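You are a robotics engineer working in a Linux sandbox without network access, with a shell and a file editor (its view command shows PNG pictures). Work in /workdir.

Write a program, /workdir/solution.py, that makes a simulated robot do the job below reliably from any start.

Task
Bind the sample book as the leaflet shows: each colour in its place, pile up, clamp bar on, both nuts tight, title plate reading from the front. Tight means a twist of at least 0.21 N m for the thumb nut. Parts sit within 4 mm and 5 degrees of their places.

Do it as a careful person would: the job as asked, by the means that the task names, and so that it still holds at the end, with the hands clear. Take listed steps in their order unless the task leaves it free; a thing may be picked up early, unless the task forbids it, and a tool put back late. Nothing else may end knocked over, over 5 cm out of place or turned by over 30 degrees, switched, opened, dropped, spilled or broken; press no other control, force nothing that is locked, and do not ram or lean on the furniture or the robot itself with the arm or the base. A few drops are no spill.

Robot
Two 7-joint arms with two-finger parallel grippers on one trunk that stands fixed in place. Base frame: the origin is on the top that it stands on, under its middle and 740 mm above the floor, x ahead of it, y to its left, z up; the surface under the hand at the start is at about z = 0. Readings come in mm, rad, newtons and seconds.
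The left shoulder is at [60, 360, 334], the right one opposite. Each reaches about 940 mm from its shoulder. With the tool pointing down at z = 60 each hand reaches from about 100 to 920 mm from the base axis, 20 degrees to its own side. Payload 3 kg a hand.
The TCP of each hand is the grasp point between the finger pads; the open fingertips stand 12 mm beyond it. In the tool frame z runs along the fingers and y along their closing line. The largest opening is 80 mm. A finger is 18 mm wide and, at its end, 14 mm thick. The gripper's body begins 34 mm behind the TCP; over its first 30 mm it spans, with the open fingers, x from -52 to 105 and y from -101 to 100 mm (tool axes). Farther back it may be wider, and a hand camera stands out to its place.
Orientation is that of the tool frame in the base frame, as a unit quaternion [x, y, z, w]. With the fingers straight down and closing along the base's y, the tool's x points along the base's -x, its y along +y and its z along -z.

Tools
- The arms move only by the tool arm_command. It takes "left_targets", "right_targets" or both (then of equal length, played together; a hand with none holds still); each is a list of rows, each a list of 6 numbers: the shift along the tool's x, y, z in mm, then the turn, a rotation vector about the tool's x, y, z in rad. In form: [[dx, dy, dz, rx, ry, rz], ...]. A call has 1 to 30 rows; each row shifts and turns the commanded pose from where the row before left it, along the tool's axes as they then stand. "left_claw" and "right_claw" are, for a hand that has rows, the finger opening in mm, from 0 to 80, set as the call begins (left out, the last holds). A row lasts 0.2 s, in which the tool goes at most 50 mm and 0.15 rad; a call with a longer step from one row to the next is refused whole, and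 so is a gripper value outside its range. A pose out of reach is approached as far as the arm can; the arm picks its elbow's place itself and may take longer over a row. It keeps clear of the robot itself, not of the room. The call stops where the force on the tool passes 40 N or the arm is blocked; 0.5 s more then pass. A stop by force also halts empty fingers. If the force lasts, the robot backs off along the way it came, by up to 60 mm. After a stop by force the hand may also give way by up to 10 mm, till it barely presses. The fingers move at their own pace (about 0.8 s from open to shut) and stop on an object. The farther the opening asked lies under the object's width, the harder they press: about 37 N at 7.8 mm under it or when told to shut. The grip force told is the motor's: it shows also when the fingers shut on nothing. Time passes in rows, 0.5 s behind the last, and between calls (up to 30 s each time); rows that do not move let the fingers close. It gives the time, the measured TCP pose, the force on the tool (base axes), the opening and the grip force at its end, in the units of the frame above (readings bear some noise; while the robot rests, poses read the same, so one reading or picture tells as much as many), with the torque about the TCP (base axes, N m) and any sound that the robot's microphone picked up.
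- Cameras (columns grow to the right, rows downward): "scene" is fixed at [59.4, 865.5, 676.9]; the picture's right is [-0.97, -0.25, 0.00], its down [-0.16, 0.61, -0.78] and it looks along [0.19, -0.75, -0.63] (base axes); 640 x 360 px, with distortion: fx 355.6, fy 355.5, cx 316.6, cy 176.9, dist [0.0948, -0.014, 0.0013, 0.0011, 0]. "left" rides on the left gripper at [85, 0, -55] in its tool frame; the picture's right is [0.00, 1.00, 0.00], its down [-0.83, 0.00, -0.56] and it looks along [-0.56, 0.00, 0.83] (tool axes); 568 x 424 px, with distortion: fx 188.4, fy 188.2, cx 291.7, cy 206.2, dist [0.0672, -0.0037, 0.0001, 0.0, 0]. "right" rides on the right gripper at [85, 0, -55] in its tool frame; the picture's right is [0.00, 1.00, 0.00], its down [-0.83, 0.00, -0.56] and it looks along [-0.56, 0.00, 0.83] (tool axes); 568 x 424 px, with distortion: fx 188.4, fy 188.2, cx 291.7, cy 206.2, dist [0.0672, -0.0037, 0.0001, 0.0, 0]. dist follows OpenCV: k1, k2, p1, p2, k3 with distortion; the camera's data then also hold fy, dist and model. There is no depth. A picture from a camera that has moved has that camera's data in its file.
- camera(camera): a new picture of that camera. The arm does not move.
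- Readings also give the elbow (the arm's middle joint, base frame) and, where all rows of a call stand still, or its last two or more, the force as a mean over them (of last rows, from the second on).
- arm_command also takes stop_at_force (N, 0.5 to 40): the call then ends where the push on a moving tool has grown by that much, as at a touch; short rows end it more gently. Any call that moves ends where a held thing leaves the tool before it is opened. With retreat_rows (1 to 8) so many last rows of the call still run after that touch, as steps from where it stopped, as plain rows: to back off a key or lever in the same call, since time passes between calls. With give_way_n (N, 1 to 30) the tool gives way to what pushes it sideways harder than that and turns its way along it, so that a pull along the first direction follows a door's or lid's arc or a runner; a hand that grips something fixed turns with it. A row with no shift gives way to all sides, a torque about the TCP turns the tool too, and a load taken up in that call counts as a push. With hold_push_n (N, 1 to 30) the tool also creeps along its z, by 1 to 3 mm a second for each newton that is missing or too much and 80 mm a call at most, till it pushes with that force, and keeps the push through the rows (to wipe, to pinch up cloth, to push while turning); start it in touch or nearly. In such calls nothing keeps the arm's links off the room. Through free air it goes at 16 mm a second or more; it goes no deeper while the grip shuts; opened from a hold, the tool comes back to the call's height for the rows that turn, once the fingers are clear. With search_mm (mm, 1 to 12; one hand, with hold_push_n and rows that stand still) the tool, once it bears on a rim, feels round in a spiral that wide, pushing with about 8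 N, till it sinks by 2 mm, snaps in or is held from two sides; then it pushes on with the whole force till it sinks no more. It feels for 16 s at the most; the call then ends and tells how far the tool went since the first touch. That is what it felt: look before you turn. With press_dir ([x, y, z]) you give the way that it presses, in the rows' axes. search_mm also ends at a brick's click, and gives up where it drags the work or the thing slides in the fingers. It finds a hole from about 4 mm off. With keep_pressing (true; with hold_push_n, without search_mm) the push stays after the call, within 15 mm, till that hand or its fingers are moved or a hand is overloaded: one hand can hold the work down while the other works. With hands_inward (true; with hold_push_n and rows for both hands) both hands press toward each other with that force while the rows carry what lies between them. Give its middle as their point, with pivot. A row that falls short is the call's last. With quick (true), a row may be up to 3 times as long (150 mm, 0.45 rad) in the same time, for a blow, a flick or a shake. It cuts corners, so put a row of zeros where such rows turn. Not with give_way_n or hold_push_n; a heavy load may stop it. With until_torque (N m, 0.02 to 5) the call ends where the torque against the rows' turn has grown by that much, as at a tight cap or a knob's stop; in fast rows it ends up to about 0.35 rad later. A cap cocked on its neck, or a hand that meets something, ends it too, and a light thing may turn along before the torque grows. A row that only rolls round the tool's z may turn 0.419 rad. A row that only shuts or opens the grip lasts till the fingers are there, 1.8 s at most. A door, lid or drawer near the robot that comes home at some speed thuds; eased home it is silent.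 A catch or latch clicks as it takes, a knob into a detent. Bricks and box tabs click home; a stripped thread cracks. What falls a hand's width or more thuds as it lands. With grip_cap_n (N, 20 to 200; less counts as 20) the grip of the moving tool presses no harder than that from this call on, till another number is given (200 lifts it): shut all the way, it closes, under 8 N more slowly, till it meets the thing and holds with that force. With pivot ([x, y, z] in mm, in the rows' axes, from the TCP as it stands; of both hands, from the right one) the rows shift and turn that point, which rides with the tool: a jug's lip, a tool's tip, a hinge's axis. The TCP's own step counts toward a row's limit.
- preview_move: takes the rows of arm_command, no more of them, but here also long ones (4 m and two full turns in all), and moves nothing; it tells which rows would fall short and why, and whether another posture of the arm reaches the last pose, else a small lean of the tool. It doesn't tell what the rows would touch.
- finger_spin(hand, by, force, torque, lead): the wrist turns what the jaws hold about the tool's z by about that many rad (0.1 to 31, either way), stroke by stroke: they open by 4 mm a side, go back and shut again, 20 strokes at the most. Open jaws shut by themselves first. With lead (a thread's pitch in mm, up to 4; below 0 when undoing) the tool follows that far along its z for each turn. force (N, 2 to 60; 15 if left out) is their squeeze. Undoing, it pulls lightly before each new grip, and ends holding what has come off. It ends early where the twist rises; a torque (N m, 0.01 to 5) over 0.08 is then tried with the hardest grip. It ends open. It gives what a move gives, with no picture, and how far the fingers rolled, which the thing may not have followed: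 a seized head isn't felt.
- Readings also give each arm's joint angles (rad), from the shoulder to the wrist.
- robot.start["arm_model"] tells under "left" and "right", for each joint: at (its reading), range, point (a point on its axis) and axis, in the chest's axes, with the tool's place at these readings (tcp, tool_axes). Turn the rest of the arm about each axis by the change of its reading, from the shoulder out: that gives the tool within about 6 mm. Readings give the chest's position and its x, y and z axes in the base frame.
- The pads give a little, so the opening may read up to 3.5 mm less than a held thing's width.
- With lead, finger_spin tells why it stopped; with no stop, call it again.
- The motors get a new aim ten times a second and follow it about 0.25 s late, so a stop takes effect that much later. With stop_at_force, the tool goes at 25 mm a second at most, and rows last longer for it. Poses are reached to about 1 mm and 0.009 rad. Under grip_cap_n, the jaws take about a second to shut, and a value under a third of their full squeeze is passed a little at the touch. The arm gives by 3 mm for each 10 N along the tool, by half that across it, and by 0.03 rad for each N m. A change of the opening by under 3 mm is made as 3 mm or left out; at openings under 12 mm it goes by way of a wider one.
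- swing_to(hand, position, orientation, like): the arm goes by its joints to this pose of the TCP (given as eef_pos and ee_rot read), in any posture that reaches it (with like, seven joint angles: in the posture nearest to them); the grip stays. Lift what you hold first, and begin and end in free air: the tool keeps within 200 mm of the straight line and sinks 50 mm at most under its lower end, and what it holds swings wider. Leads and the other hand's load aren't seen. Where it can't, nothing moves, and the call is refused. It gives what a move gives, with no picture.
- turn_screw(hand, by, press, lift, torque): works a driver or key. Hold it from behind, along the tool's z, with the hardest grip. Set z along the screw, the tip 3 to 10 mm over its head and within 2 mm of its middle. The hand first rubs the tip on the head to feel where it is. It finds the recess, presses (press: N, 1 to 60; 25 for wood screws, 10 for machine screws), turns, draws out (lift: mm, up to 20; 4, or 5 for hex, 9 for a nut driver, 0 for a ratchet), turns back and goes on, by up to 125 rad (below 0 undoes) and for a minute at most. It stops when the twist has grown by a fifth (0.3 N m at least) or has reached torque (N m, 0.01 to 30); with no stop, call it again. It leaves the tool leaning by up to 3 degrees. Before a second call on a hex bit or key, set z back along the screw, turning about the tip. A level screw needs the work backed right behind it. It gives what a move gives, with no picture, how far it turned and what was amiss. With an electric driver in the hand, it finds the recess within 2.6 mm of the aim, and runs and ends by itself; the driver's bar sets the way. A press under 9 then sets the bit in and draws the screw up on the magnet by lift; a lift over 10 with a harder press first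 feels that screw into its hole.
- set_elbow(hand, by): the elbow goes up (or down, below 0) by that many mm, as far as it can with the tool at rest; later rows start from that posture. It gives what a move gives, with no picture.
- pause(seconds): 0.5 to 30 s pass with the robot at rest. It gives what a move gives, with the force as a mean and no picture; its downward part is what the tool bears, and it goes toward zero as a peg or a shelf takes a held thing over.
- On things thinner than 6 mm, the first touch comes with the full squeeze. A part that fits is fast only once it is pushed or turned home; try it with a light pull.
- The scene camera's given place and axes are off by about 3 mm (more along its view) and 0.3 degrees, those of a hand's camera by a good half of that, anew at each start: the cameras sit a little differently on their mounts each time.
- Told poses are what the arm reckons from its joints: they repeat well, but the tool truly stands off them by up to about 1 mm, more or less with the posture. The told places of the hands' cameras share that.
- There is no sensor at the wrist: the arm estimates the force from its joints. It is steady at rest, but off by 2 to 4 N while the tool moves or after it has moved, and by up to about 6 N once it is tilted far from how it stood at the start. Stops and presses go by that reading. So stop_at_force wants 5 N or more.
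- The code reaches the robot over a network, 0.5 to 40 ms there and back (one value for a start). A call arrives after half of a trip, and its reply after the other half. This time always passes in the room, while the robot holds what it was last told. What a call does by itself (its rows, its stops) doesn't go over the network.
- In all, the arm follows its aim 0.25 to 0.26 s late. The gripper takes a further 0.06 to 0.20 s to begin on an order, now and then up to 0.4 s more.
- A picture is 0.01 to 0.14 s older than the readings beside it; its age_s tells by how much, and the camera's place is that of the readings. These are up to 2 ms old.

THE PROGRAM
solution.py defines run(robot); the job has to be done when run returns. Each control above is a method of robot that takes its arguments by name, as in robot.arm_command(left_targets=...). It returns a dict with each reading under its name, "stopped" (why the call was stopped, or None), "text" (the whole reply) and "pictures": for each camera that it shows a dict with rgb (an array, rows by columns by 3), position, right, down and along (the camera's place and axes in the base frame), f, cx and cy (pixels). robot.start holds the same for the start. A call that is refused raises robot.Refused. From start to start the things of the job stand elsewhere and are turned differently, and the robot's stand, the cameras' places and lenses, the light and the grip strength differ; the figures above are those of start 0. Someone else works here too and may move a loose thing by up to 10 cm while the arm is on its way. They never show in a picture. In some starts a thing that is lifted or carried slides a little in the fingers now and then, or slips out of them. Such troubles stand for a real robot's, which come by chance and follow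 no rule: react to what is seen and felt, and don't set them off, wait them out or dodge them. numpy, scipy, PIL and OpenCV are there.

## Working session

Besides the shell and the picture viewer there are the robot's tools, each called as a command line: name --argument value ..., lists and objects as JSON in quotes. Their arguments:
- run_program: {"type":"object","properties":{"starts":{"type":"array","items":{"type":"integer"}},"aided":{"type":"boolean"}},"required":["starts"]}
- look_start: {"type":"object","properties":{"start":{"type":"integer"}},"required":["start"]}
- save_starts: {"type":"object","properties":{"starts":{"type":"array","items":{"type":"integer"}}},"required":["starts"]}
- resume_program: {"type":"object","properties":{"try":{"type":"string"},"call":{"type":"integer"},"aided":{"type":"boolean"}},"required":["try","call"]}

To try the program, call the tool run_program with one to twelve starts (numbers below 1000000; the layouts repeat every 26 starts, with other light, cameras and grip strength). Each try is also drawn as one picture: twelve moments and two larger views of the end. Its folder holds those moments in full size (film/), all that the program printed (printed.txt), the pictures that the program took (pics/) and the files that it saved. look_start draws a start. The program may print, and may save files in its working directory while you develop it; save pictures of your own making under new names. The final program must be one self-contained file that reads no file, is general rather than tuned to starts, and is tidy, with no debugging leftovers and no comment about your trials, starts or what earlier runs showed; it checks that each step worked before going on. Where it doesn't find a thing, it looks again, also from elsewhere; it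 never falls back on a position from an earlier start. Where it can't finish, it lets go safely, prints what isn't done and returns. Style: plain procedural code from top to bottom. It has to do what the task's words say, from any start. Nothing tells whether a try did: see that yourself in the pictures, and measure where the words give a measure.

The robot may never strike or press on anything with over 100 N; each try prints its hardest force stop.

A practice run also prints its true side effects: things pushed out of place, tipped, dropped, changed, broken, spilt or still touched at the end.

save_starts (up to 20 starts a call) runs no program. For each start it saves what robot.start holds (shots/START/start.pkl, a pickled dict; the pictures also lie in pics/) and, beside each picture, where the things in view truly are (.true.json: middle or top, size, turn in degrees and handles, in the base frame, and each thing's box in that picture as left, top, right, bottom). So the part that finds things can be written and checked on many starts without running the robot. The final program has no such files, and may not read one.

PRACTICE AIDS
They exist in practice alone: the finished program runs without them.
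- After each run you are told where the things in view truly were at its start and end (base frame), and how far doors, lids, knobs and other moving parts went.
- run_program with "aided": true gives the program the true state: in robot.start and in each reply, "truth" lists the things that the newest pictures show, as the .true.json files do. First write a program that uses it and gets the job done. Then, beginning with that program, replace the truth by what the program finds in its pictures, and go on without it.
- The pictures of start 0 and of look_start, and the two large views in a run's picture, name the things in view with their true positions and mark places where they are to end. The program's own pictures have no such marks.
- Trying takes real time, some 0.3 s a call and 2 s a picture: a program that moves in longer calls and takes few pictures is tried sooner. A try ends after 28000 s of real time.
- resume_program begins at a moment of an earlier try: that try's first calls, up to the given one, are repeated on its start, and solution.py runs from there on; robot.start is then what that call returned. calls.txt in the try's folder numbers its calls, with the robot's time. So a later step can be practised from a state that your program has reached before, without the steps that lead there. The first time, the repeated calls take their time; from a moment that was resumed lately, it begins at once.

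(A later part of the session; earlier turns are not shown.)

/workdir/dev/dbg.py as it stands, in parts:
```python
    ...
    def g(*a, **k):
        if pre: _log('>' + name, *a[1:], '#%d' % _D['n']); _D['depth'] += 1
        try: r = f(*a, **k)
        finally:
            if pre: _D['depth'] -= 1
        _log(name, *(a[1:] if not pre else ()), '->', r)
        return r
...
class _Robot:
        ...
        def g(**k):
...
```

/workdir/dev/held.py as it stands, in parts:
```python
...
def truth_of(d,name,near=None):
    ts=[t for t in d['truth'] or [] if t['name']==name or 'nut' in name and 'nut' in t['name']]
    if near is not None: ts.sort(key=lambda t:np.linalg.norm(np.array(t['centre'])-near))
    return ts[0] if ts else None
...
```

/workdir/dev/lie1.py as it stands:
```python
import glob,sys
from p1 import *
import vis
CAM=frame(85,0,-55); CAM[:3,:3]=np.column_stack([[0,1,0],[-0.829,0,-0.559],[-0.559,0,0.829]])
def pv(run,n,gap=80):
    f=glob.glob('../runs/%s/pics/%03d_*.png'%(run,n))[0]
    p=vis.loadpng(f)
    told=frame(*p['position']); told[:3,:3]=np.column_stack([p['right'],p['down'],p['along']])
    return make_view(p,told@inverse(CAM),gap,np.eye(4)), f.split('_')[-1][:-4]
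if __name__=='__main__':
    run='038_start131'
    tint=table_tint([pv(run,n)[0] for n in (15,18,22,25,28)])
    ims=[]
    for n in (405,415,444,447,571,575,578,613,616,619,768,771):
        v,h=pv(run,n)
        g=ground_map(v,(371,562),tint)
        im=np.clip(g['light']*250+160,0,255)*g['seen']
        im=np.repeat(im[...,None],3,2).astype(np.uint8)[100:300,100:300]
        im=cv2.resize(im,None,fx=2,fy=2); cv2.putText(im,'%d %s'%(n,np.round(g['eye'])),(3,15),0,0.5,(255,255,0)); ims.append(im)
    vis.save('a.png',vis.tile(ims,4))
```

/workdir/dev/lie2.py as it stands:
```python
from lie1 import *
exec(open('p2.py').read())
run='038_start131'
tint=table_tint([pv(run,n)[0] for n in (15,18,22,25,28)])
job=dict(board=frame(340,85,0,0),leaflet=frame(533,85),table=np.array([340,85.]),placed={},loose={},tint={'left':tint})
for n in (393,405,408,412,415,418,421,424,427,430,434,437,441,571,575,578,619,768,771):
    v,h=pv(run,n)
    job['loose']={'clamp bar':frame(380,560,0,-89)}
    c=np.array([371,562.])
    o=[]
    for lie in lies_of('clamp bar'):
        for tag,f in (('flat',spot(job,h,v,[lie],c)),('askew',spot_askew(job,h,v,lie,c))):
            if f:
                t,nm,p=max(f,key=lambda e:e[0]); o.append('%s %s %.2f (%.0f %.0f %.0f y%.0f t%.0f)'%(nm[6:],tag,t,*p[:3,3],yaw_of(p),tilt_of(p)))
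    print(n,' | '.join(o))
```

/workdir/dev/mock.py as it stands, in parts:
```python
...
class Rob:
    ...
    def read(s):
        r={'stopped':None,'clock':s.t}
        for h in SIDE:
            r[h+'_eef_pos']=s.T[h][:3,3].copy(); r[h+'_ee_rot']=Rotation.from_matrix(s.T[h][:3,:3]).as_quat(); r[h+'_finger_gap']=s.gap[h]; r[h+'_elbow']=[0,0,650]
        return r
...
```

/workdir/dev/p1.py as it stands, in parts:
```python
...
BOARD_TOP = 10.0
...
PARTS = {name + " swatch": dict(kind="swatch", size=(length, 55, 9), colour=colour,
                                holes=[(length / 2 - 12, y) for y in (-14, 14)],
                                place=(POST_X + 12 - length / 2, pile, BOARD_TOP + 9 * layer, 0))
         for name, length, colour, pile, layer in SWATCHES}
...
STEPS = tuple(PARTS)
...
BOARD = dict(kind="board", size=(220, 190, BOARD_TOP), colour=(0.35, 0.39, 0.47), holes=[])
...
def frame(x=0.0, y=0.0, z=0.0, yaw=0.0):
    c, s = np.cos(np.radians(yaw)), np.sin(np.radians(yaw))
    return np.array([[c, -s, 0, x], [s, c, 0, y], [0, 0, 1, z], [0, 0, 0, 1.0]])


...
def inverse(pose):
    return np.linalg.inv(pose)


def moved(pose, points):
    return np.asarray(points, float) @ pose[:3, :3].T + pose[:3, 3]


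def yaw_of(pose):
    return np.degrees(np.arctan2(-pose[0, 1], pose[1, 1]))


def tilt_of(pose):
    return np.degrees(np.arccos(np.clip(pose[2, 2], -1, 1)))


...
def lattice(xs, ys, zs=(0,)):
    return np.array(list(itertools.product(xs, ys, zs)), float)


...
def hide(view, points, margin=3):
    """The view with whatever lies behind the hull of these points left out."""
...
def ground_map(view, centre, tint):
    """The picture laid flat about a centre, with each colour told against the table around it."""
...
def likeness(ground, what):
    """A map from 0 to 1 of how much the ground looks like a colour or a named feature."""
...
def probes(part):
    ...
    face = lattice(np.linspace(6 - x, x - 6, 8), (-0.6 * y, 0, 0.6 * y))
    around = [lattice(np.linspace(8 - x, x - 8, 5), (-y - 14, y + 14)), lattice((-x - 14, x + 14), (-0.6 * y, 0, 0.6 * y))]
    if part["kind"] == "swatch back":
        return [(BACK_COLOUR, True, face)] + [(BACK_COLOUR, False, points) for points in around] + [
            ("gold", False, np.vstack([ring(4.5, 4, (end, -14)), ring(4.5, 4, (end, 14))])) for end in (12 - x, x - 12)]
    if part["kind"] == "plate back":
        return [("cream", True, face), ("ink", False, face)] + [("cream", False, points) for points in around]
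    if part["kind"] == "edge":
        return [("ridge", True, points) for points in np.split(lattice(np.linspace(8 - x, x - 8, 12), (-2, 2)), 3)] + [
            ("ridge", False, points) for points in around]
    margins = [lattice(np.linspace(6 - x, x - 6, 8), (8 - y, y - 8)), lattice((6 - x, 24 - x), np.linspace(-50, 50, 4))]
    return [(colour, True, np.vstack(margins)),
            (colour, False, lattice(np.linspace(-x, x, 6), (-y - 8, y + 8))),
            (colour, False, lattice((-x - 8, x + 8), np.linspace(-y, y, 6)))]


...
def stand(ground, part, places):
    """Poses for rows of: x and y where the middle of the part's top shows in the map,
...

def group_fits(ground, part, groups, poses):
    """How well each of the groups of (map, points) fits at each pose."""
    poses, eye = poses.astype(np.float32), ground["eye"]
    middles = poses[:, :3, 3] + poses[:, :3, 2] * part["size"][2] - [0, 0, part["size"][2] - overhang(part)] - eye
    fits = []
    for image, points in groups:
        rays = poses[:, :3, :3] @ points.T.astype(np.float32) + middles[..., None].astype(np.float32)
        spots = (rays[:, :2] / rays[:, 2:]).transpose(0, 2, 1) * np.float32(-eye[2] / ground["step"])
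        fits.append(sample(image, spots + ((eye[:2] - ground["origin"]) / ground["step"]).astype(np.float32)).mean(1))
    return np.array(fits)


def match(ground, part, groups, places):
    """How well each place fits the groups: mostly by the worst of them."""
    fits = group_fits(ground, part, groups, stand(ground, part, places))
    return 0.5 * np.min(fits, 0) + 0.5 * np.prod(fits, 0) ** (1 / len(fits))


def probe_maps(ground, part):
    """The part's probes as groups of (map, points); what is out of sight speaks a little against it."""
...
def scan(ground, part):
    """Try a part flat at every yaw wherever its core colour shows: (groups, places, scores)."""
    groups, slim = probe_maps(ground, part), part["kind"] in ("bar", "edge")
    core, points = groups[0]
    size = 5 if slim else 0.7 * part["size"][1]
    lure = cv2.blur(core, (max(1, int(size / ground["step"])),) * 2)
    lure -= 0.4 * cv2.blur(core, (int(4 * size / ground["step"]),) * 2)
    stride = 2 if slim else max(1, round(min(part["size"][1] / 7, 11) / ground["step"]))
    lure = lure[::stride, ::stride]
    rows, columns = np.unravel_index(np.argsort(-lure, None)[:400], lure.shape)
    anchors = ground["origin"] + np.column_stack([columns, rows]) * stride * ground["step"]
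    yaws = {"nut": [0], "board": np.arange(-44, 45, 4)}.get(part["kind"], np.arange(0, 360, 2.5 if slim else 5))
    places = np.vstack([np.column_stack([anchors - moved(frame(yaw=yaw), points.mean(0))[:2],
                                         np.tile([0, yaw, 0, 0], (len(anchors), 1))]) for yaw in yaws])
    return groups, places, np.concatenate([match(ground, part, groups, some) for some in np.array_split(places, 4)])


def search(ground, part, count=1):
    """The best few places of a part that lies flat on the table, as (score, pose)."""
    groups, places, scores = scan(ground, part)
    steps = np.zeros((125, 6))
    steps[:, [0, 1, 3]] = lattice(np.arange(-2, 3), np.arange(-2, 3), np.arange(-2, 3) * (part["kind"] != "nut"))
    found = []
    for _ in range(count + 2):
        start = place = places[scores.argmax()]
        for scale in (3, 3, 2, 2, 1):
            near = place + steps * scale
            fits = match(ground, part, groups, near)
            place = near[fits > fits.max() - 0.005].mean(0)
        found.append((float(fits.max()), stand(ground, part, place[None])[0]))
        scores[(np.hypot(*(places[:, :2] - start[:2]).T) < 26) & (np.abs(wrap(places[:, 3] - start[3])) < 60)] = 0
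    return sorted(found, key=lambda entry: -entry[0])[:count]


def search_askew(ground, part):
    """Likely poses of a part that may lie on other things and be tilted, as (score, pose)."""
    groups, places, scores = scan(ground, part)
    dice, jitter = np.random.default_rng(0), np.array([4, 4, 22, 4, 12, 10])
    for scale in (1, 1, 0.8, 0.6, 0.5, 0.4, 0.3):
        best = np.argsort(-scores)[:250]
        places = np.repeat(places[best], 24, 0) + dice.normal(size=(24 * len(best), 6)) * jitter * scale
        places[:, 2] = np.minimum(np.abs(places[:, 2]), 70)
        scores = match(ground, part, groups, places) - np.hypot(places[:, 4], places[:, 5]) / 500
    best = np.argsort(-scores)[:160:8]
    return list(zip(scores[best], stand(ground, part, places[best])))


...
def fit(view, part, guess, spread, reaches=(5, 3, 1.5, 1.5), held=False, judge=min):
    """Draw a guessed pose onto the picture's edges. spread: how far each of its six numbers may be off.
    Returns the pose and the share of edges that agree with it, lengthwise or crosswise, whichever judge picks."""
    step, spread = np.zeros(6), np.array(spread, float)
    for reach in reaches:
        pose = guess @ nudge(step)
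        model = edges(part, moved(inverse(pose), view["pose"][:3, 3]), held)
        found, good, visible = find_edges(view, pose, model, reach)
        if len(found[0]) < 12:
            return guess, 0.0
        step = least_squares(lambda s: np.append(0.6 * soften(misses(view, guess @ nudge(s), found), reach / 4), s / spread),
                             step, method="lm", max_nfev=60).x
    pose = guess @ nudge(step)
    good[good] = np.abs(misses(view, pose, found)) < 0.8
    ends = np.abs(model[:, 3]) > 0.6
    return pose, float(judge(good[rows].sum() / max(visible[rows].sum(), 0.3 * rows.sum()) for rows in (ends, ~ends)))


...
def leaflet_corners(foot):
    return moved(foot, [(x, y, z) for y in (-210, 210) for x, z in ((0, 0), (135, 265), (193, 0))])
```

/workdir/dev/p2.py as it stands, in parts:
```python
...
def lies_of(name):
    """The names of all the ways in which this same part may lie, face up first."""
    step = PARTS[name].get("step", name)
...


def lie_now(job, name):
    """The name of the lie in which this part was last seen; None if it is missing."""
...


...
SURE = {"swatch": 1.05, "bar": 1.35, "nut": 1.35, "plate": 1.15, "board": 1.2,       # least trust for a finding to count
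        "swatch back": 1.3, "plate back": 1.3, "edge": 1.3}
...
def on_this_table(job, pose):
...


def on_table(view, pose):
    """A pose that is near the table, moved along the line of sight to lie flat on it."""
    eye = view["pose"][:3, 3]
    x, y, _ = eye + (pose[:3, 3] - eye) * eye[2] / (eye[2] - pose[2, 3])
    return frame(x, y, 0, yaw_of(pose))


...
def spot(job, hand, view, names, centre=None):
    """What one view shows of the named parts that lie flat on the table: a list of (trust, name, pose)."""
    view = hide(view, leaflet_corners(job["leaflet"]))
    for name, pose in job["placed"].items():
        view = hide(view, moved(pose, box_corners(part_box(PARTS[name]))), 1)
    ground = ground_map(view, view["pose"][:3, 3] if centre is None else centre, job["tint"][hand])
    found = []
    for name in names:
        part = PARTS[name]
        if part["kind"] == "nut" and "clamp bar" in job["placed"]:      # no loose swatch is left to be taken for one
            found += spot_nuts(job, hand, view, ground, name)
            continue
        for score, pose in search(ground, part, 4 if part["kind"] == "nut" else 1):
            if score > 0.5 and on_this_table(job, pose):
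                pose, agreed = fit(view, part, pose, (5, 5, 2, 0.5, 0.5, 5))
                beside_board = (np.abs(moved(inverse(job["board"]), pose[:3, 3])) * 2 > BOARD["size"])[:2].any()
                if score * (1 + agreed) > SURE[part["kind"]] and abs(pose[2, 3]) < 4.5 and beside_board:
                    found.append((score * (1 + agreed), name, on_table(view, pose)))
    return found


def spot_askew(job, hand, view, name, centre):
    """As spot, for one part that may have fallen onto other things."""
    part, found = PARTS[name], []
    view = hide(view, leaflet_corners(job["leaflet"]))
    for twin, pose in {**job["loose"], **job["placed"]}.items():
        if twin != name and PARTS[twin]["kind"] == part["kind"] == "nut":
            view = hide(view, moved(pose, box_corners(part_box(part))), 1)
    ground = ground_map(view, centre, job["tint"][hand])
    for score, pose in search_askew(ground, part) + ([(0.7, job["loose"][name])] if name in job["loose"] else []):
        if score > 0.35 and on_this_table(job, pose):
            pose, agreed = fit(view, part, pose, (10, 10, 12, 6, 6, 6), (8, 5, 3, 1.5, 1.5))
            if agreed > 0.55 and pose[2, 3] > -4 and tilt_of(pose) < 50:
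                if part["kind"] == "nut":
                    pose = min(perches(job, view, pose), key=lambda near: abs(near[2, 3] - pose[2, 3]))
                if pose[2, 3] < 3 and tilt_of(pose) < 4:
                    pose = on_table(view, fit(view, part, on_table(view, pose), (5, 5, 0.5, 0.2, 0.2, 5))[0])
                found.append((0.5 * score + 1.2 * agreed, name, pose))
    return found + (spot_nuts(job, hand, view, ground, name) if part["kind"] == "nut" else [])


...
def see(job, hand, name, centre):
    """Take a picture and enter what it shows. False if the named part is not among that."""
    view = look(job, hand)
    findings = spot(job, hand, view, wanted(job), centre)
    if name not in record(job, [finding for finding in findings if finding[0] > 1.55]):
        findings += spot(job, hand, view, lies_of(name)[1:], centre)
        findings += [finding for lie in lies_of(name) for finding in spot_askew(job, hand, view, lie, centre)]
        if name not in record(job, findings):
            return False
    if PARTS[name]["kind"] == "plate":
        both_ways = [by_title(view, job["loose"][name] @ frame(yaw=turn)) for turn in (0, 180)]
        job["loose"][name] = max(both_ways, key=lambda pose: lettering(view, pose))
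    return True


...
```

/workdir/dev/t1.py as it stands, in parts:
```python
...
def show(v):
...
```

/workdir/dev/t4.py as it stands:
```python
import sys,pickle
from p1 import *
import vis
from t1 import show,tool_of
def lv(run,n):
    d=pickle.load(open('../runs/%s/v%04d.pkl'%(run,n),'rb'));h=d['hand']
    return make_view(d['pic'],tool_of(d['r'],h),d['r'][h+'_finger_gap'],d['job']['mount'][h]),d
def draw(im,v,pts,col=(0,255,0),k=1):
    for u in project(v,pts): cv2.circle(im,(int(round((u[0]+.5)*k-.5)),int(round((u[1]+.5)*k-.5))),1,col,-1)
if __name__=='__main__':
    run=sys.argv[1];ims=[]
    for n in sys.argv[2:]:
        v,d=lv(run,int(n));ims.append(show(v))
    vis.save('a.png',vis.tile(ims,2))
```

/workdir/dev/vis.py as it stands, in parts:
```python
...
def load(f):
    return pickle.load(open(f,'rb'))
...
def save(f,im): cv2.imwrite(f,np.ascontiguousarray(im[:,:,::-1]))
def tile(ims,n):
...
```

```bash
cd /workdir/dev; cat > lie3.py <<'E'
"""replay every see() of some runs with the present code; compare with the truth"""
from held import *
import multiprocessing as mp, copy
def cs(pattern, test):
    out=[]
    for run in sorted(glob.glob('../runs/'+pattern)):
        L=open(run+'/log.txt').read().split('\n')
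        for i,l in enumerate(L):
            m=re.match(r' *see (.*?) (True|False)',l); p=re.match(r' *pic (\d+)',L[i-1])
            if m and p and 'nut' not in m.group(1) and test(l): out.append((run.split('/')[-1],int(p.group(1)),m.group(1),m.group(2)))
    return out
def one(c):
    global look, record
    run,n,name,old=c; v,d=lv(run,n); t=truth_of(d,lies_of(name)[0]); job=copy.deepcopy(d['job'])
    look=lambda job,hand: v
    l=lie_now(job,name)
    centre=job['loose'][l][:2,3] if l else np.array(t['centre'][:2],float) if t else v['tool'][:2,3]
    seen=[]; rec=record
    def record(job,f): seen.append(f); return rec(job,f)
    before=job['loose'].get(l)
    see(job,d['hand'],name,centre); record=rec
    l=lie_now(job,name); p=job['loose'].get(l)
    best={}
    for tr,nm,ps in seen[-1]:
        if nm in lies_of(name) and tr>best.get(nm,(0,))[0]: best[nm]=(tr,ps)
    if not best: l=p=None
    true=None if t is None else 'up' if t['tilt']<45 or 'bar' in name and t['tilt']>135 else 'edge' if t['tilt']<135 else 'down'
    got=None if l is None else 'edge' if 'edge' in l else 'down' if 'down' in l else 'up'
    err=None
    if t and l: err=np.round((moved(p,[0,0,PARTS[l]['size'][2]/2])-t['centre'])@p[:3,:3],1)
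    return dict(c=c,true=true,got=got,err=err,tilt=None if p is None else round(tilt_of(p)),stage=len(seen),z=v['tool'][2,3],best={k.split()[-1]:round(float(x[0]),2) for k,x in best.items()},tt=t and (t['centre'],t['tilt']))
def line(r): return '%s %d %s old=%s z%.0f true=%s got=%s err=%s tilt=%s %s %s'%(r['c'][0][:3]+'_'+r['c'][0][9:],r['c'][1],r['c'][2],r['c'][3][0],r['z'],r['true'],r['got'],r['err'],r['tilt'],r['best'],r['tt'] if r['true']!=r['got'] else '')
if __name__=='__main__':
    C=cs(sys.argv[1],lambda l: True)
    with mp.Pool(2) as P: R=P.map(one,C)
    pickle.dump(R,open('lie3.pkl','wb'))
    print(len(R),sum(r['stage']>1 for r in R))
    for r in R:
        if r['true']!=r['got'] or r['err'] is not None and (np.abs(r['err'])>[5,2.5,4]).any(): print(line(r))
E
time OMP_NUM_THREADS=1 python3 lie3.py '039*'
```

```text
multiprocessing.pool.RemoteTraceback: 
"""
Traceback (most recent call last):
  File "/workdir/dev/lie3.py", line 21, in one
    see(job,d['hand'],name,centre); record=rec
    ~~~^^^^^^^^^^^^^^^^^^^^^^^^^^^
  File "<string>", line 423, in see
  File "<string>", line 266, in look
KeyError: 'robot'
"""

The above exception was the direct cause of the following exception:

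Traceback (most recent call last):
  File "/workdir/dev/lie3.py", line 35, in <module>
    with mp.Pool(2) as P: R=P.map(one,C)
                            ~~~~~^^^^^^^
KeyError: 'robot'

real	0m0.983s
user	0m0.700s
sys	0m0.154s
```

```bash
cd /workdir/dev; sed -i 's/    global look, record/    import held as H/; s/    look=lambda job,hand: v/    H.look=lambda job,hand: v/; s/seen=\[\]; rec=record/seen=[]; rec=H.record/; s/    def record(job,f): seen.append(f); return rec(job,f)/    def rr(job,f): seen.append(f); return rec(job,f)\n    H.record=rr/; s/; record=rec$/; H.record=rec/' lie3.py; time OMP_NUM_THREADS=1 python3 lie3.py '039*'
```

```text
113 73
039_131 85 title plate old=F z190 true=edge got=edge err=[ 4.6 -2.1  9.7] tilt=15 {'edge': 1.61, 'plate': 1.09, 'down': 1.58} 
039_131 272 title plate on edge old=T z101 true=edge got=edge err=[ 5.3 -0.3  0. ] tilt=0 {'edge': 1.19} 
039_131 275 title plate on edge old=F z92 true=edge got=None err=None tilt=None {} ([582.0, -400.0, 12.0], 90)
039_131 296 title plate on edge old=T z102 true=edge got=edge err=[-7.5  1.3  4.4] tilt=1 {'edge': 1.49} 
039_131 299 title plate on edge old=F z96 true=edge got=None err=None tilt=None {} ([579.0, -401.0, 12.0], 90)
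039_131 305 title plate on edge old=F z92 true=edge got=None err=None tilt=None {} ([579.0, -401.0, 12.0], 90)
039_131 327 title plate on edge old=T z99 true=edge got=edge err=[ 5.3 -0.6  0. ] tilt=0 {'edge': 1.69} 
039_131 330 title plate on edge old=F z92 true=edge got=None err=None tilt=None {} ([580.0, -399.0, 12.0], 90)
039_133 142 clamp bar old=F z190 true=up got=edge err=[ 4.5 17.8  7. ] tilt=0 {'edge': 1.44} ([688.0, 534.0, 5.0], 0)
039_133 194 title plate on edge old=T z89 true=edge got=edge err=[-5.1  0.7 -0.4] tilt=4 {'edge': 1.6} 
039_133 235 title plate on edge old=T z89 true=edge got=edge err=[ 6.  -0.1 -2.6] tilt=5 {'edge': 1.64} 
039_133 277 title plate on edge old=T z103 true=edge got=edge err=[-3.2 -0.8  4.8] tilt=3 {'down': 1.22, 'edge': 1.64} 
039_133 299 title plate on edge old=T z102 true=edge got=edge err=[4.8 0.2 7.7] tilt=6 {'edge': 1.65} 
039_133 346 clamp bar on edge old=F z91 true=up got=None err=None tilt=None {} ([688.0, 534.0, 5.0], 0)
039_138 244 title plate on edge old=T z102 true=edge got=edge err=[8.4 1.5 4.5] tilt=2 {'edge': 1.15} 
039_138 247 title plate on edge old=F z97 true=edge got=None err=None tilt=None {} ([304.0, -82.0, 12.0], 90)
039_138 257 title plate on edge old=T z92 true=edge got=edge err=[-5.6 -0.3  0. ] tilt=0 {'edge': 1.37} 
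039_138 292 title plate on edge old=T z103 true=edge got=edge err=[-5.9 -1.3 -2.5] tilt=6 {'edge': 1.17} 
039_138 295 title plate on edge old=T z90 true=edge got=edge err=[-6.8  0.2  1.2] tilt=6 {'down': 1.16, 'edge': 1.17} 
039_138 333 title plate on edge old=F z101 true=edge got=None err=None tilt=None {} ([307.0, -80.0, 12.0], 90)
039_138 341 title plate on edge old=T z92 true=edge got=edge err=[ 3.8 -3.   1.6] tilt=10 {'edge': 1.61} 
039_138 346 title plate on edge old=F z94 true=edge got=down err=[ 0.8 -2.7 -5.5] tilt=46 {'down': 1.16} ([307.0, -80.0, 12.0], 90)
real	5m32.736s
user	10m17.910s
sys	0m7.145s
```

```bash
cd /workdir/dev; cat > lie4.py <<'E'
from held import *
ims=[]
for run,n,name in [('039_start131',85,'title plate'),('039_start131',275,'title plate'),('039_start131',299,'title plate'),('039_start138',247,'title plate'),('039_start138',346,'title plate'),('039_start133',142,'clamp bar'),('039_start133',346,'clamp bar'),('039_start138',333,'title plate')]:
    v,d=lv(run,n); t=truth_of(d,name); g=ground_map(v,t['centre'],d['job']['tint'][d['hand']])
    a=cv2.resize(show(v),(400,300))
    f=lambda m: cv2.resize(np.repeat((np.clip(m,0,1)*255*g['seen'])[120:280,120:280,None],3,2).astype(np.uint8),(300,300))
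    ims.append(np.hstack([a,f(g['light']*0.9+0.55),f(likeness(g,'ridge'))]))
vis.save('a.png',vis.tile(ims,2))
E
python3 lie4.py
```

```text
(no output)
```

View /workdir/dev/a.png

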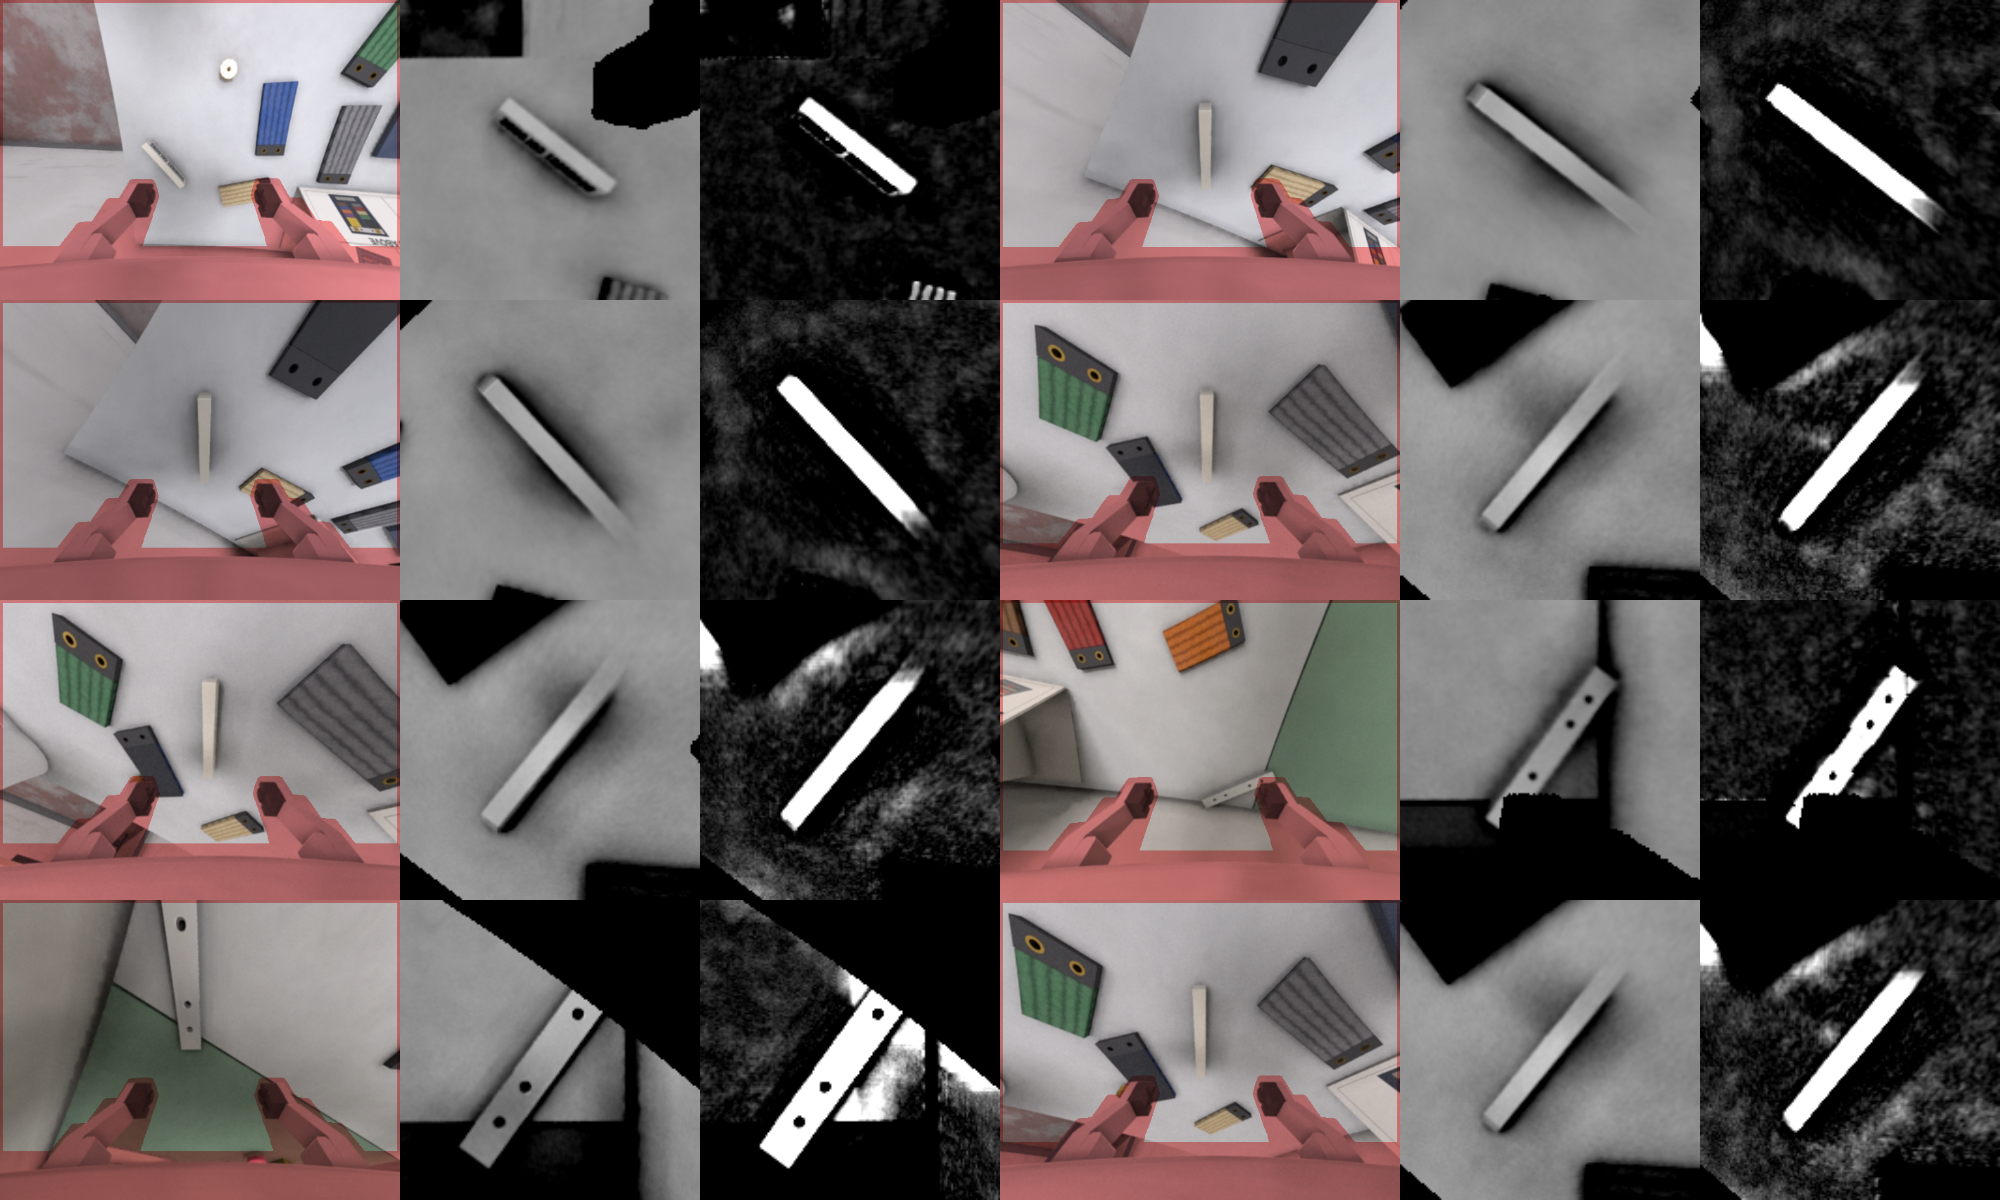

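```bash
cd /workdir/dev; cat > ed3.py <<'E'
def sub(s,a,b,n=1):
    assert s.count(a)==n,(s.count(a),a)
    return s.replace(a,b)
s=open('p1.py').read()
s=sub(s,'''        return [("ridge", True, points) for points in np.split(lattice(np.linspace(8 - x, x - 8, 12), (-2, 2)), 3)] + [
            ("ridge", False, points) for points in around]
''','''        line = lattice(np.linspace(8 - x, x - 8, 12), (0,))
        return [("ridge", True, np.vstack([third + [0, 2, 0], third - [0, 2, 0]])) for third in np.split(line, 3)] + [
            ("ridge", False, points) for points in (line + [0, y + 5, 0], line - [0, y + 5, 0], *around)]
''')
s=sub(s,'''    ends = np.abs(model[:, 3]) > 0.6
''','''    ends = np.abs(model[:, 3]) > 0.6
    judge = max if part["kind"] == "edge" else judge        # its ends hardly show
''')
open('p1.py','w').write(s)
E
python3 ed3.py; sed -i "s/C=cs(sys.argv\[1\],lambda l: True)/C=cs(sys.argv[1],lambda l: re.search(sys.argv[2] if len(sys.argv)>2 else '',l))/" lie3.py; time OMP_NUM_THREADS=1 python3 lie3.py '039*' 'edge|bar'; python3 lie2.py
```

```text
80 60
039_131 238 title plate on edge old=T z92 true=edge got=edge err=[-10.6   0.    0. ] tilt=0 {'edge': 1.92} 
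039_131 253 title plate on edge old=T z92 true=edge got=edge err=[11.4 -0.1  0. ] tilt=0 {'edge': 1.92} 
039_131 272 title plate on edge old=T z101 true=edge got=edge err=[11.1 -0.3  0. ] tilt=0 {'edge': 1.93} 
039_131 275 title plate on edge old=F z92 true=edge got=edge err=[14.7 -0.1  0. ] tilt=0 {'edge': 1.9} 
039_131 296 title plate on edge old=T z102 true=edge got=edge err=[-10.1   1.    0. ] tilt=0 {'edge': 1.92} 
039_131 299 title plate on edge old=F z96 true=edge got=edge err=[12.2 -0.6  0. ] tilt=0 {'edge': 1.88} 
039_131 305 title plate on edge old=F z92 true=edge got=edge err=[12.8 -1.   0. ] tilt=0 {'edge': 1.86} 
039_131 327 title plate on edge old=T z99 true=edge got=edge err=[-12.2   0.5   0. ] tilt=0 {'edge': 1.93} 
039_131 330 title plate on edge old=F z92 true=edge got=edge err=[14.4 -0.5  0. ] tilt=0 {'edge': 1.88} 
039_133 142 clamp bar old=F z190 true=up got=edge err=[-71.  -19.8  71.1] tilt=44 {'edge': 1.61} ([688.0, 534.0, 5.0], 0)
039_133 194 title plate on edge old=T z89 true=edge got=edge err=[ 7.5 -0.6  0. ] tilt=0 {'edge': 1.71} 
039_133 210 title plate on edge old=T z100 true=edge got=edge err=[-7.3  0.9  0. ] tilt=0 {'edge': 1.87} 
039_133 213 title plate on edge old=T z92 true=edge got=edge err=[-11.8   0.5   0. ] tilt=0 {'edge': 1.79} 
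039_133 232 title plate on edge old=T z102 true=edge got=edge err=[-5.3  0.3  0. ] tilt=0 {'edge': 1.89} 
039_133 258 title plate on edge old=T z92 true=edge got=edge err=[ 8.6 -0.2  0. ] tilt=0 {'edge': 1.81} 
039_133 277 title plate on edge old=T z103 true=edge got=edge err=[10.7  0.5  0. ] tilt=0 {'edge': 1.78, 'down': 1.22} 
039_133 302 title plate on edge old=T z99 true=edge got=edge err=[6.9 0.4 0. ] tilt=0 {'edge': 1.83} 
039_133 346 clamp bar on edge old=F z91 true=up got=None err=None tilt=None {} ([688.0, 534.0, 5.0], 0)
039_138 85 title plate old=F z199 true=edge got=edge err=[-6.1 -0.   0. ] tilt=0 {'edge': 1.84, 'down': 1.27} 
039_138 244 title plate on edge old=T z102 true=edge got=edge err=[-12.2  -0.7   0. ] tilt=0 {'edge': 1.77} 
039_138 247 title plate on edge old=F z97 true=edge got=edge err=[12.2  0.5  0. ] tilt=0 {'edge': 1.83} 
039_138 257 title plate on edge old=T z92 true=edge got=edge err=[-6.9 -0.3  0. ] tilt=0 {'edge': 1.88} 
039_138 276 title plate on edge old=T z92 true=edge got=edge err=[-9.8 -0.7  0. ] tilt=0 {'edge': 1.84} 
039_138 292 title plate on edge old=T z103 true=edge got=edge err=[11.7  0.4  0. ] tilt=0 {'edge': 1.83} 
039_138 295 title plate on edge old=T z90 true=edge got=edge err=[11.5  0.2  0. ] tilt=0 {'edge': 1.84, 'down': 1.16} 
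039_138 317 title plate on edge old=T z92 true=edge got=edge err=[12.6  0.8  0. ] tilt=0 {'edge': 1.71} 
039_138 333 title plate on edge old=F z101 true=edge got=edge err=[-9.3 -0.3  0. ] tilt=0 {'edge': 1.85} 
039_138 341 title plate on edge old=T z92 true=edge got=edge err=[10.6 -0.6  0. ] tilt=0 {'edge': 1.81} 
039_138 346 title plate on edge old=F z94 true=edge got=edge err=[10.3  0.1  0. ] tilt=0 {'edge': 1.85, 'down': 1.16} 
039_138 356 clamp bar on edge old=T z92 true=edge got=edge err=[11.1 -1.2  0. ] tilt=0 {'edge': 1.73} 
393 bar flat 1.87 (386 560 0 y-89 t0) | bar askew 1.42 (386 560 0 y-89 t0) | bar on edge askew 1.56 (383 528 23 y-94 t4)
405 bar askew 1.07 (373 559 44 y-86 t13) | bar on edge flat 1.84 (372 552 0 y-89 t0) | bar on edge askew 1.66 (366 559 16 y-93 t14)
408 bar on edge flat 1.89 (372 564 0 y91 t0) | bar on edge askew 1.67 (372 563 6 y91 t1)
412 bar askew 1.09 (380 559 8 y-89 t3) | bar on edge flat 1.78 (372 552 0 y-89 t0) | bar on edge askew 1.66 (367 559 14 y-92 t12)
415 bar on edge flat 1.59 (372 554 0 y91 t0) | bar on edge askew 1.52 (372 562 0 y-89 t0)
418 bar askew 1.12 (377 559 17 y-87 t9) | bar on edge flat 1.85 (372 552 0 y91 t0) | bar on edge askew 1.66 (366 559 16 y-93 t14)
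421 bar on edge flat 1.85 (372 563 0 y-90 t0) | bar on edge askew 1.59 (371 556 11 y-90 t5)
424 bar askew 1.10 (377 554 24 y91 t5) | bar on edge flat 1.88 (371 559 0 y91 t0) | bar on edge askew 1.66 (368 559 12 y88 t12)
427 bar on edge flat 1.81 (372 563 0 y-89 t0) | bar on edge askew 1.66 (375 559 7 y-88 t6)
430 bar on edge flat 1.86 (371 553 0 y91 t0) | bar on edge askew 1.66 (365 559 16 y87 t15)
434 bar on edge flat 1.94 (368 560 0 y91 t0) | bar on edge askew 1.68 (368 562 8 y92 t7)
437 bar on edge flat 1.69 (373 554 0 y91 t0) | bar on edge askew 1.64 (373 555 15 y-88 t15)
441 bar on edge flat 1.95 (367 564 0 y91 t0) | bar on edge askew 1.69 (367 565 3 y-89 t5)
571 bar askew 1.07 (372 566 60 y-88 t15) | bar on edge flat 1.96 (368 559 0 y-89 t0) | bar on edge askew 1.69 (368 561 6 y92 t5)
575 bar on edge flat 1.98 (367 561 0 y91 t0) | bar on edge askew 1.69 (367 561 0 y-89 t0)
578 
619 bar on edge askew 1.46 (357 449 33 y81 t19)
768 bar askew 1.20 (368 569 69 y94 t18) | bar on edge flat 1.97 (368 559 0 y91 t0) | bar on edge askew 1.69 (368 559 0 y91 t0)
771 bar on edge flat 1.98 (366 561 0 y-89 t0) | bar on edge askew 1.69 (366 561 0 y91 t0)
real	4m26.306s
user	8m29.905s
sys	0m8.143s
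```

```bash
cd /workdir/dev; cat > ed4.py <<'E'
def sub(s,a,b,n=1):
    assert s.count(a)==n,(s.count(a),a)
    return s.replace(a,b)
s=open('p1.py').read()
s=sub(s,'''def group_fits(ground, part, groups, poses):
    """How well each of the groups of (map, points) fits at each pose."""''','''def match(ground, part, groups, poses):
    """How well each pose fits the groups of (map, points): mostly by the worst group."""''')
s=sub(s,'''    return np.array(fits)


def match(ground, part, groups, places):
    """How well each place fits the groups: mostly by the worst of them."""
    fits = group_fits(ground, part, groups, stand(ground, part, places))
''','')
s=sub(s,'match(ground, part, groups, some) for some in np.array_split(places, 4)','match(ground, part, groups, some) for some in np.array_split(stand(ground, part, places), 4)')
s=sub(s,'''    return groups, places, np.concatenate([match(ground, part, groups, some) for some in np.array_split(stand(ground, part, places), 4)])
''','''    scores = [match(ground, part, groups, poses) for poses in np.array_split(stand(ground, part, places), 4)]
    return groups, places, np.concatenate(scores)
''')
s=sub(s,'match(ground, part, groups, near)','match(ground, part, groups, stand(ground, part, near))')
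s=sub(s,'match(ground, part, groups, places) -','match(ground, part, groups, stand(ground, part, places)) -')
s=sub(s,'''    """Likely poses of a part that may lie on other things and be tilted, as (score, pose)."""''','''    """Likely poses of a part that may lie on other things and be tilted."""''')
s=sub(s,'''    return list(zip(scores[best], stand(ground, part, places[best])))''','''    return list(stand(ground, part, places[best])[scores[best] > 0.35])''')
open('p1.py','w').write(s)
s=open('p2.py').read()
s=sub(s,'''def on_table(view, pose):
    """A pose that is near the table, moved along the line of sight to lie flat on it."""
    eye = view["pose"][:3, 3]
    x, y, _ = eye + (pose[:3, 3] - eye) * eye[2] / (eye[2] - pose[2, 3])
    return frame(x, y, 0, yaw_of(pose))
''','''def laid_flat(view, pose, floor=0.0):
    """A pose moved along the line of sight to lie flat on the table, or at the height of another floor."""
    eye = view["pose"][:3, 3]
    x, y, _ = eye + (pose[:3, 3] - eye) * (eye[2] - floor) / (eye[2] - pose[2, 3])
    return frame(x, y, floor, yaw_of(pose))
''')
s=sub(s,'''                beside_board = (np.abs(moved(inverse(job["board"]), pose[:3, 3])) * 2 > BOARD["size"])[:2].any()
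                if score * (1 + agreed) > SURE[part["kind"]] and abs(pose[2, 3]) < 4.5 and beside_board:
                    found.append((score * (1 + agreed), name, on_table(view, pose)))
''','''                on_board = (np.abs(moved(inverse(job["board"]), pose[:3, 3])) * 2 < BOARD["size"])[:2].all()
                if score * (1 + agreed) > SURE[part["kind"]] and abs(pose[2, 3]) < 4.5 and (part["kind"] == "edge" or not on_board):
                    found.append((score * (1 + agreed), name, laid_flat(view, pose, BOARD_TOP * on_board)))
''')
s=sub(s,'''of the named parts that lie flat on the table: a list''','''of the named parts that lie flat on the table, or on edge there or on the board:
    a list''')
s=sub(s,'''    for score, pose in search_askew(ground, part) + ([(0.7, job["loose"][name])] if name in job["loose"] else []):
        if score > 0.35 and on_this_table(job, pose):
            pose, agreed = fit(view, part, pose, (10, 10, 12, 6, 6, 6), (8, 5, 3, 1.5, 1.5))
            if agreed > 0.55 and pose[2, 3] > -4 and tilt_of(pose) < 50:
''','''    groups, least = probe_maps(ground, part), 0.0 if name in STEPS else 0.7
    for pose in search_askew(ground, part) + ([job["loose"][name]] if name in job["loose"] else []):
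        if on_this_table(job, pose):
            pose, agreed = fit(view, part, pose, (10, 10, 12, 6, 6, 6), (8, 5, 3, 1.5, 1.5))
            score = match(ground, part, groups, pose[None])[0]
            if agreed > 0.55 and score >= least and pose[2, 3] > -4 and tilt_of(pose) < 50:
''')
s=sub(s,'''pose = on_table(view, fit(view, part, on_table(view, pose),''','''pose = laid_flat(view, fit(view, part, laid_flat(view, pose),''')
s=sub(s,'''        findings += [finding for lie in lies_of(name) for finding in spot_askew(job, hand, view, lie, centre)]
''','''        for lie in lies_of(name):
            findings += spot_askew(job, hand, view, lie, centre) if PARTS[lie]["kind"] != "edge" else []
''')
open('p2.py','w').write(s)
E
python3 ed4.py; grep -n "on_table" p2.py p1.py; cat > lie5.py <<'E'
"""stage-2 sees of ordinary runs: probe score of the winning askew finding, and what the lies do"""
from lie3 import *
import held as H
def cs2(pattern):
    out=[]
    for run in sorted(glob.glob('../runs/'+pattern)):
        if not glob.glob(run+'/log.txt'): continue
        L=open(run+'/log.txt').read().split('\n')
        for i,l in enumerate(L):
            m=re.match(r' *see (.*?) (True|False)',l); p=re.match(r' *pic (\d+)',L[i-1])
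            if m and p: out.append((run.split('/')[-1],int(p.group(1)),m.group(1),m.group(2)))
    return out
def stage(c):
    run,n,name,old=c
    try: v,d=lv(run,n)
    except Exception: return False
    job=d['job']; l=lie_now(job,name); t=truth_of(d,lies_of(name)[0])
    if 'nut' in name: return False
    centre=job['loose'][l][:2,3] if l else np.array(t['centre'][:2],float) if t else v['tool'][:2,3]
    return not any(f[0]>1.55 for f in spot(job,d['hand'],v,[name],centre))
if __name__=='__main__':
    C=[c for p in sys.argv[1:] for c in cs2(p)]; print(len(C))
    with mp.Pool(2) as P: S=P.map(stage,C,8)
    C=[c for c,s in zip(C,S) if s]; print(len(C)); pickle.dump(C,open('stage2.pkl','wb'))
E
ls -d ../runs/0[23]* | cut -c9-11 | uniq -c | tr '\n' ' '; time OMP_NUM_THREADS=1 python3 lie5.py '02[6-9]_*' '03[0-4]_*'
```

```text
      1 020       1 021       1 022       1 023       1 024       1 025       3 026      12 027       1 028       4 029      12 030      12 031       1 032       1 033      12 034       2 035       2 036       2 037      10 038       4 039 2077
665
real	3m10.552s
user	5m52.306s
sys	0m22.003s
```

```bash
cd /workdir/dev; cat > lie6.py <<'E'
from lie3 import *
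import collections
def two(c):
    r=one(c); run,n,name,old=c
    if r.get('pose') is not None:
        v,d=lv(run,n); v=hide(v,leaflet_corners(d['job']['leaflet'])); g=ground_map(v,r['pose'][:2,3],d['job']['tint'][d['hand']]); part=PARTS[r['lie']]; G=probe_maps(g,part)
        r['score']=round(float(match(g,part,G,r['pose'][None])[0]),2); r['groups']=[round(float(match(g,part,[x],r['pose'][None])[0]),1) for x in G]
    return r
if __name__=='__main__':
    C=pickle.load(open('stage2.pkl','rb')); k=collections.Counter(); D=[]
    for c in C:
        k[c[0],c[2],c[3]]+=1
        if k[c[0],c[2],c[3]]<=3: D.append(c)
    print(len(D),flush=True)
    with mp.Pool(2) as P: R=P.map(two,D,4)
    pickle.dump(R,open('lie6.pkl','wb'))
E
sed -i "s/return dict(c=c,/return dict(pose=p,lie=l,c=c,/" lie3.py; time OMP_NUM_THREADS=1 timeout 570 python3 lie6.py
```

```text
333
real	9m30.009s
user	0m0.571s
sys	0m0.091s
```

```bash
cd /workdir/dev; pkill -f lie6.py; time OMP_NUM_THREADS=1 python3 lie6.py
```

```text
333
Still running in the background as job /tmp/bash_jobs.1000/9fa237048bdf (pid 12461).
```

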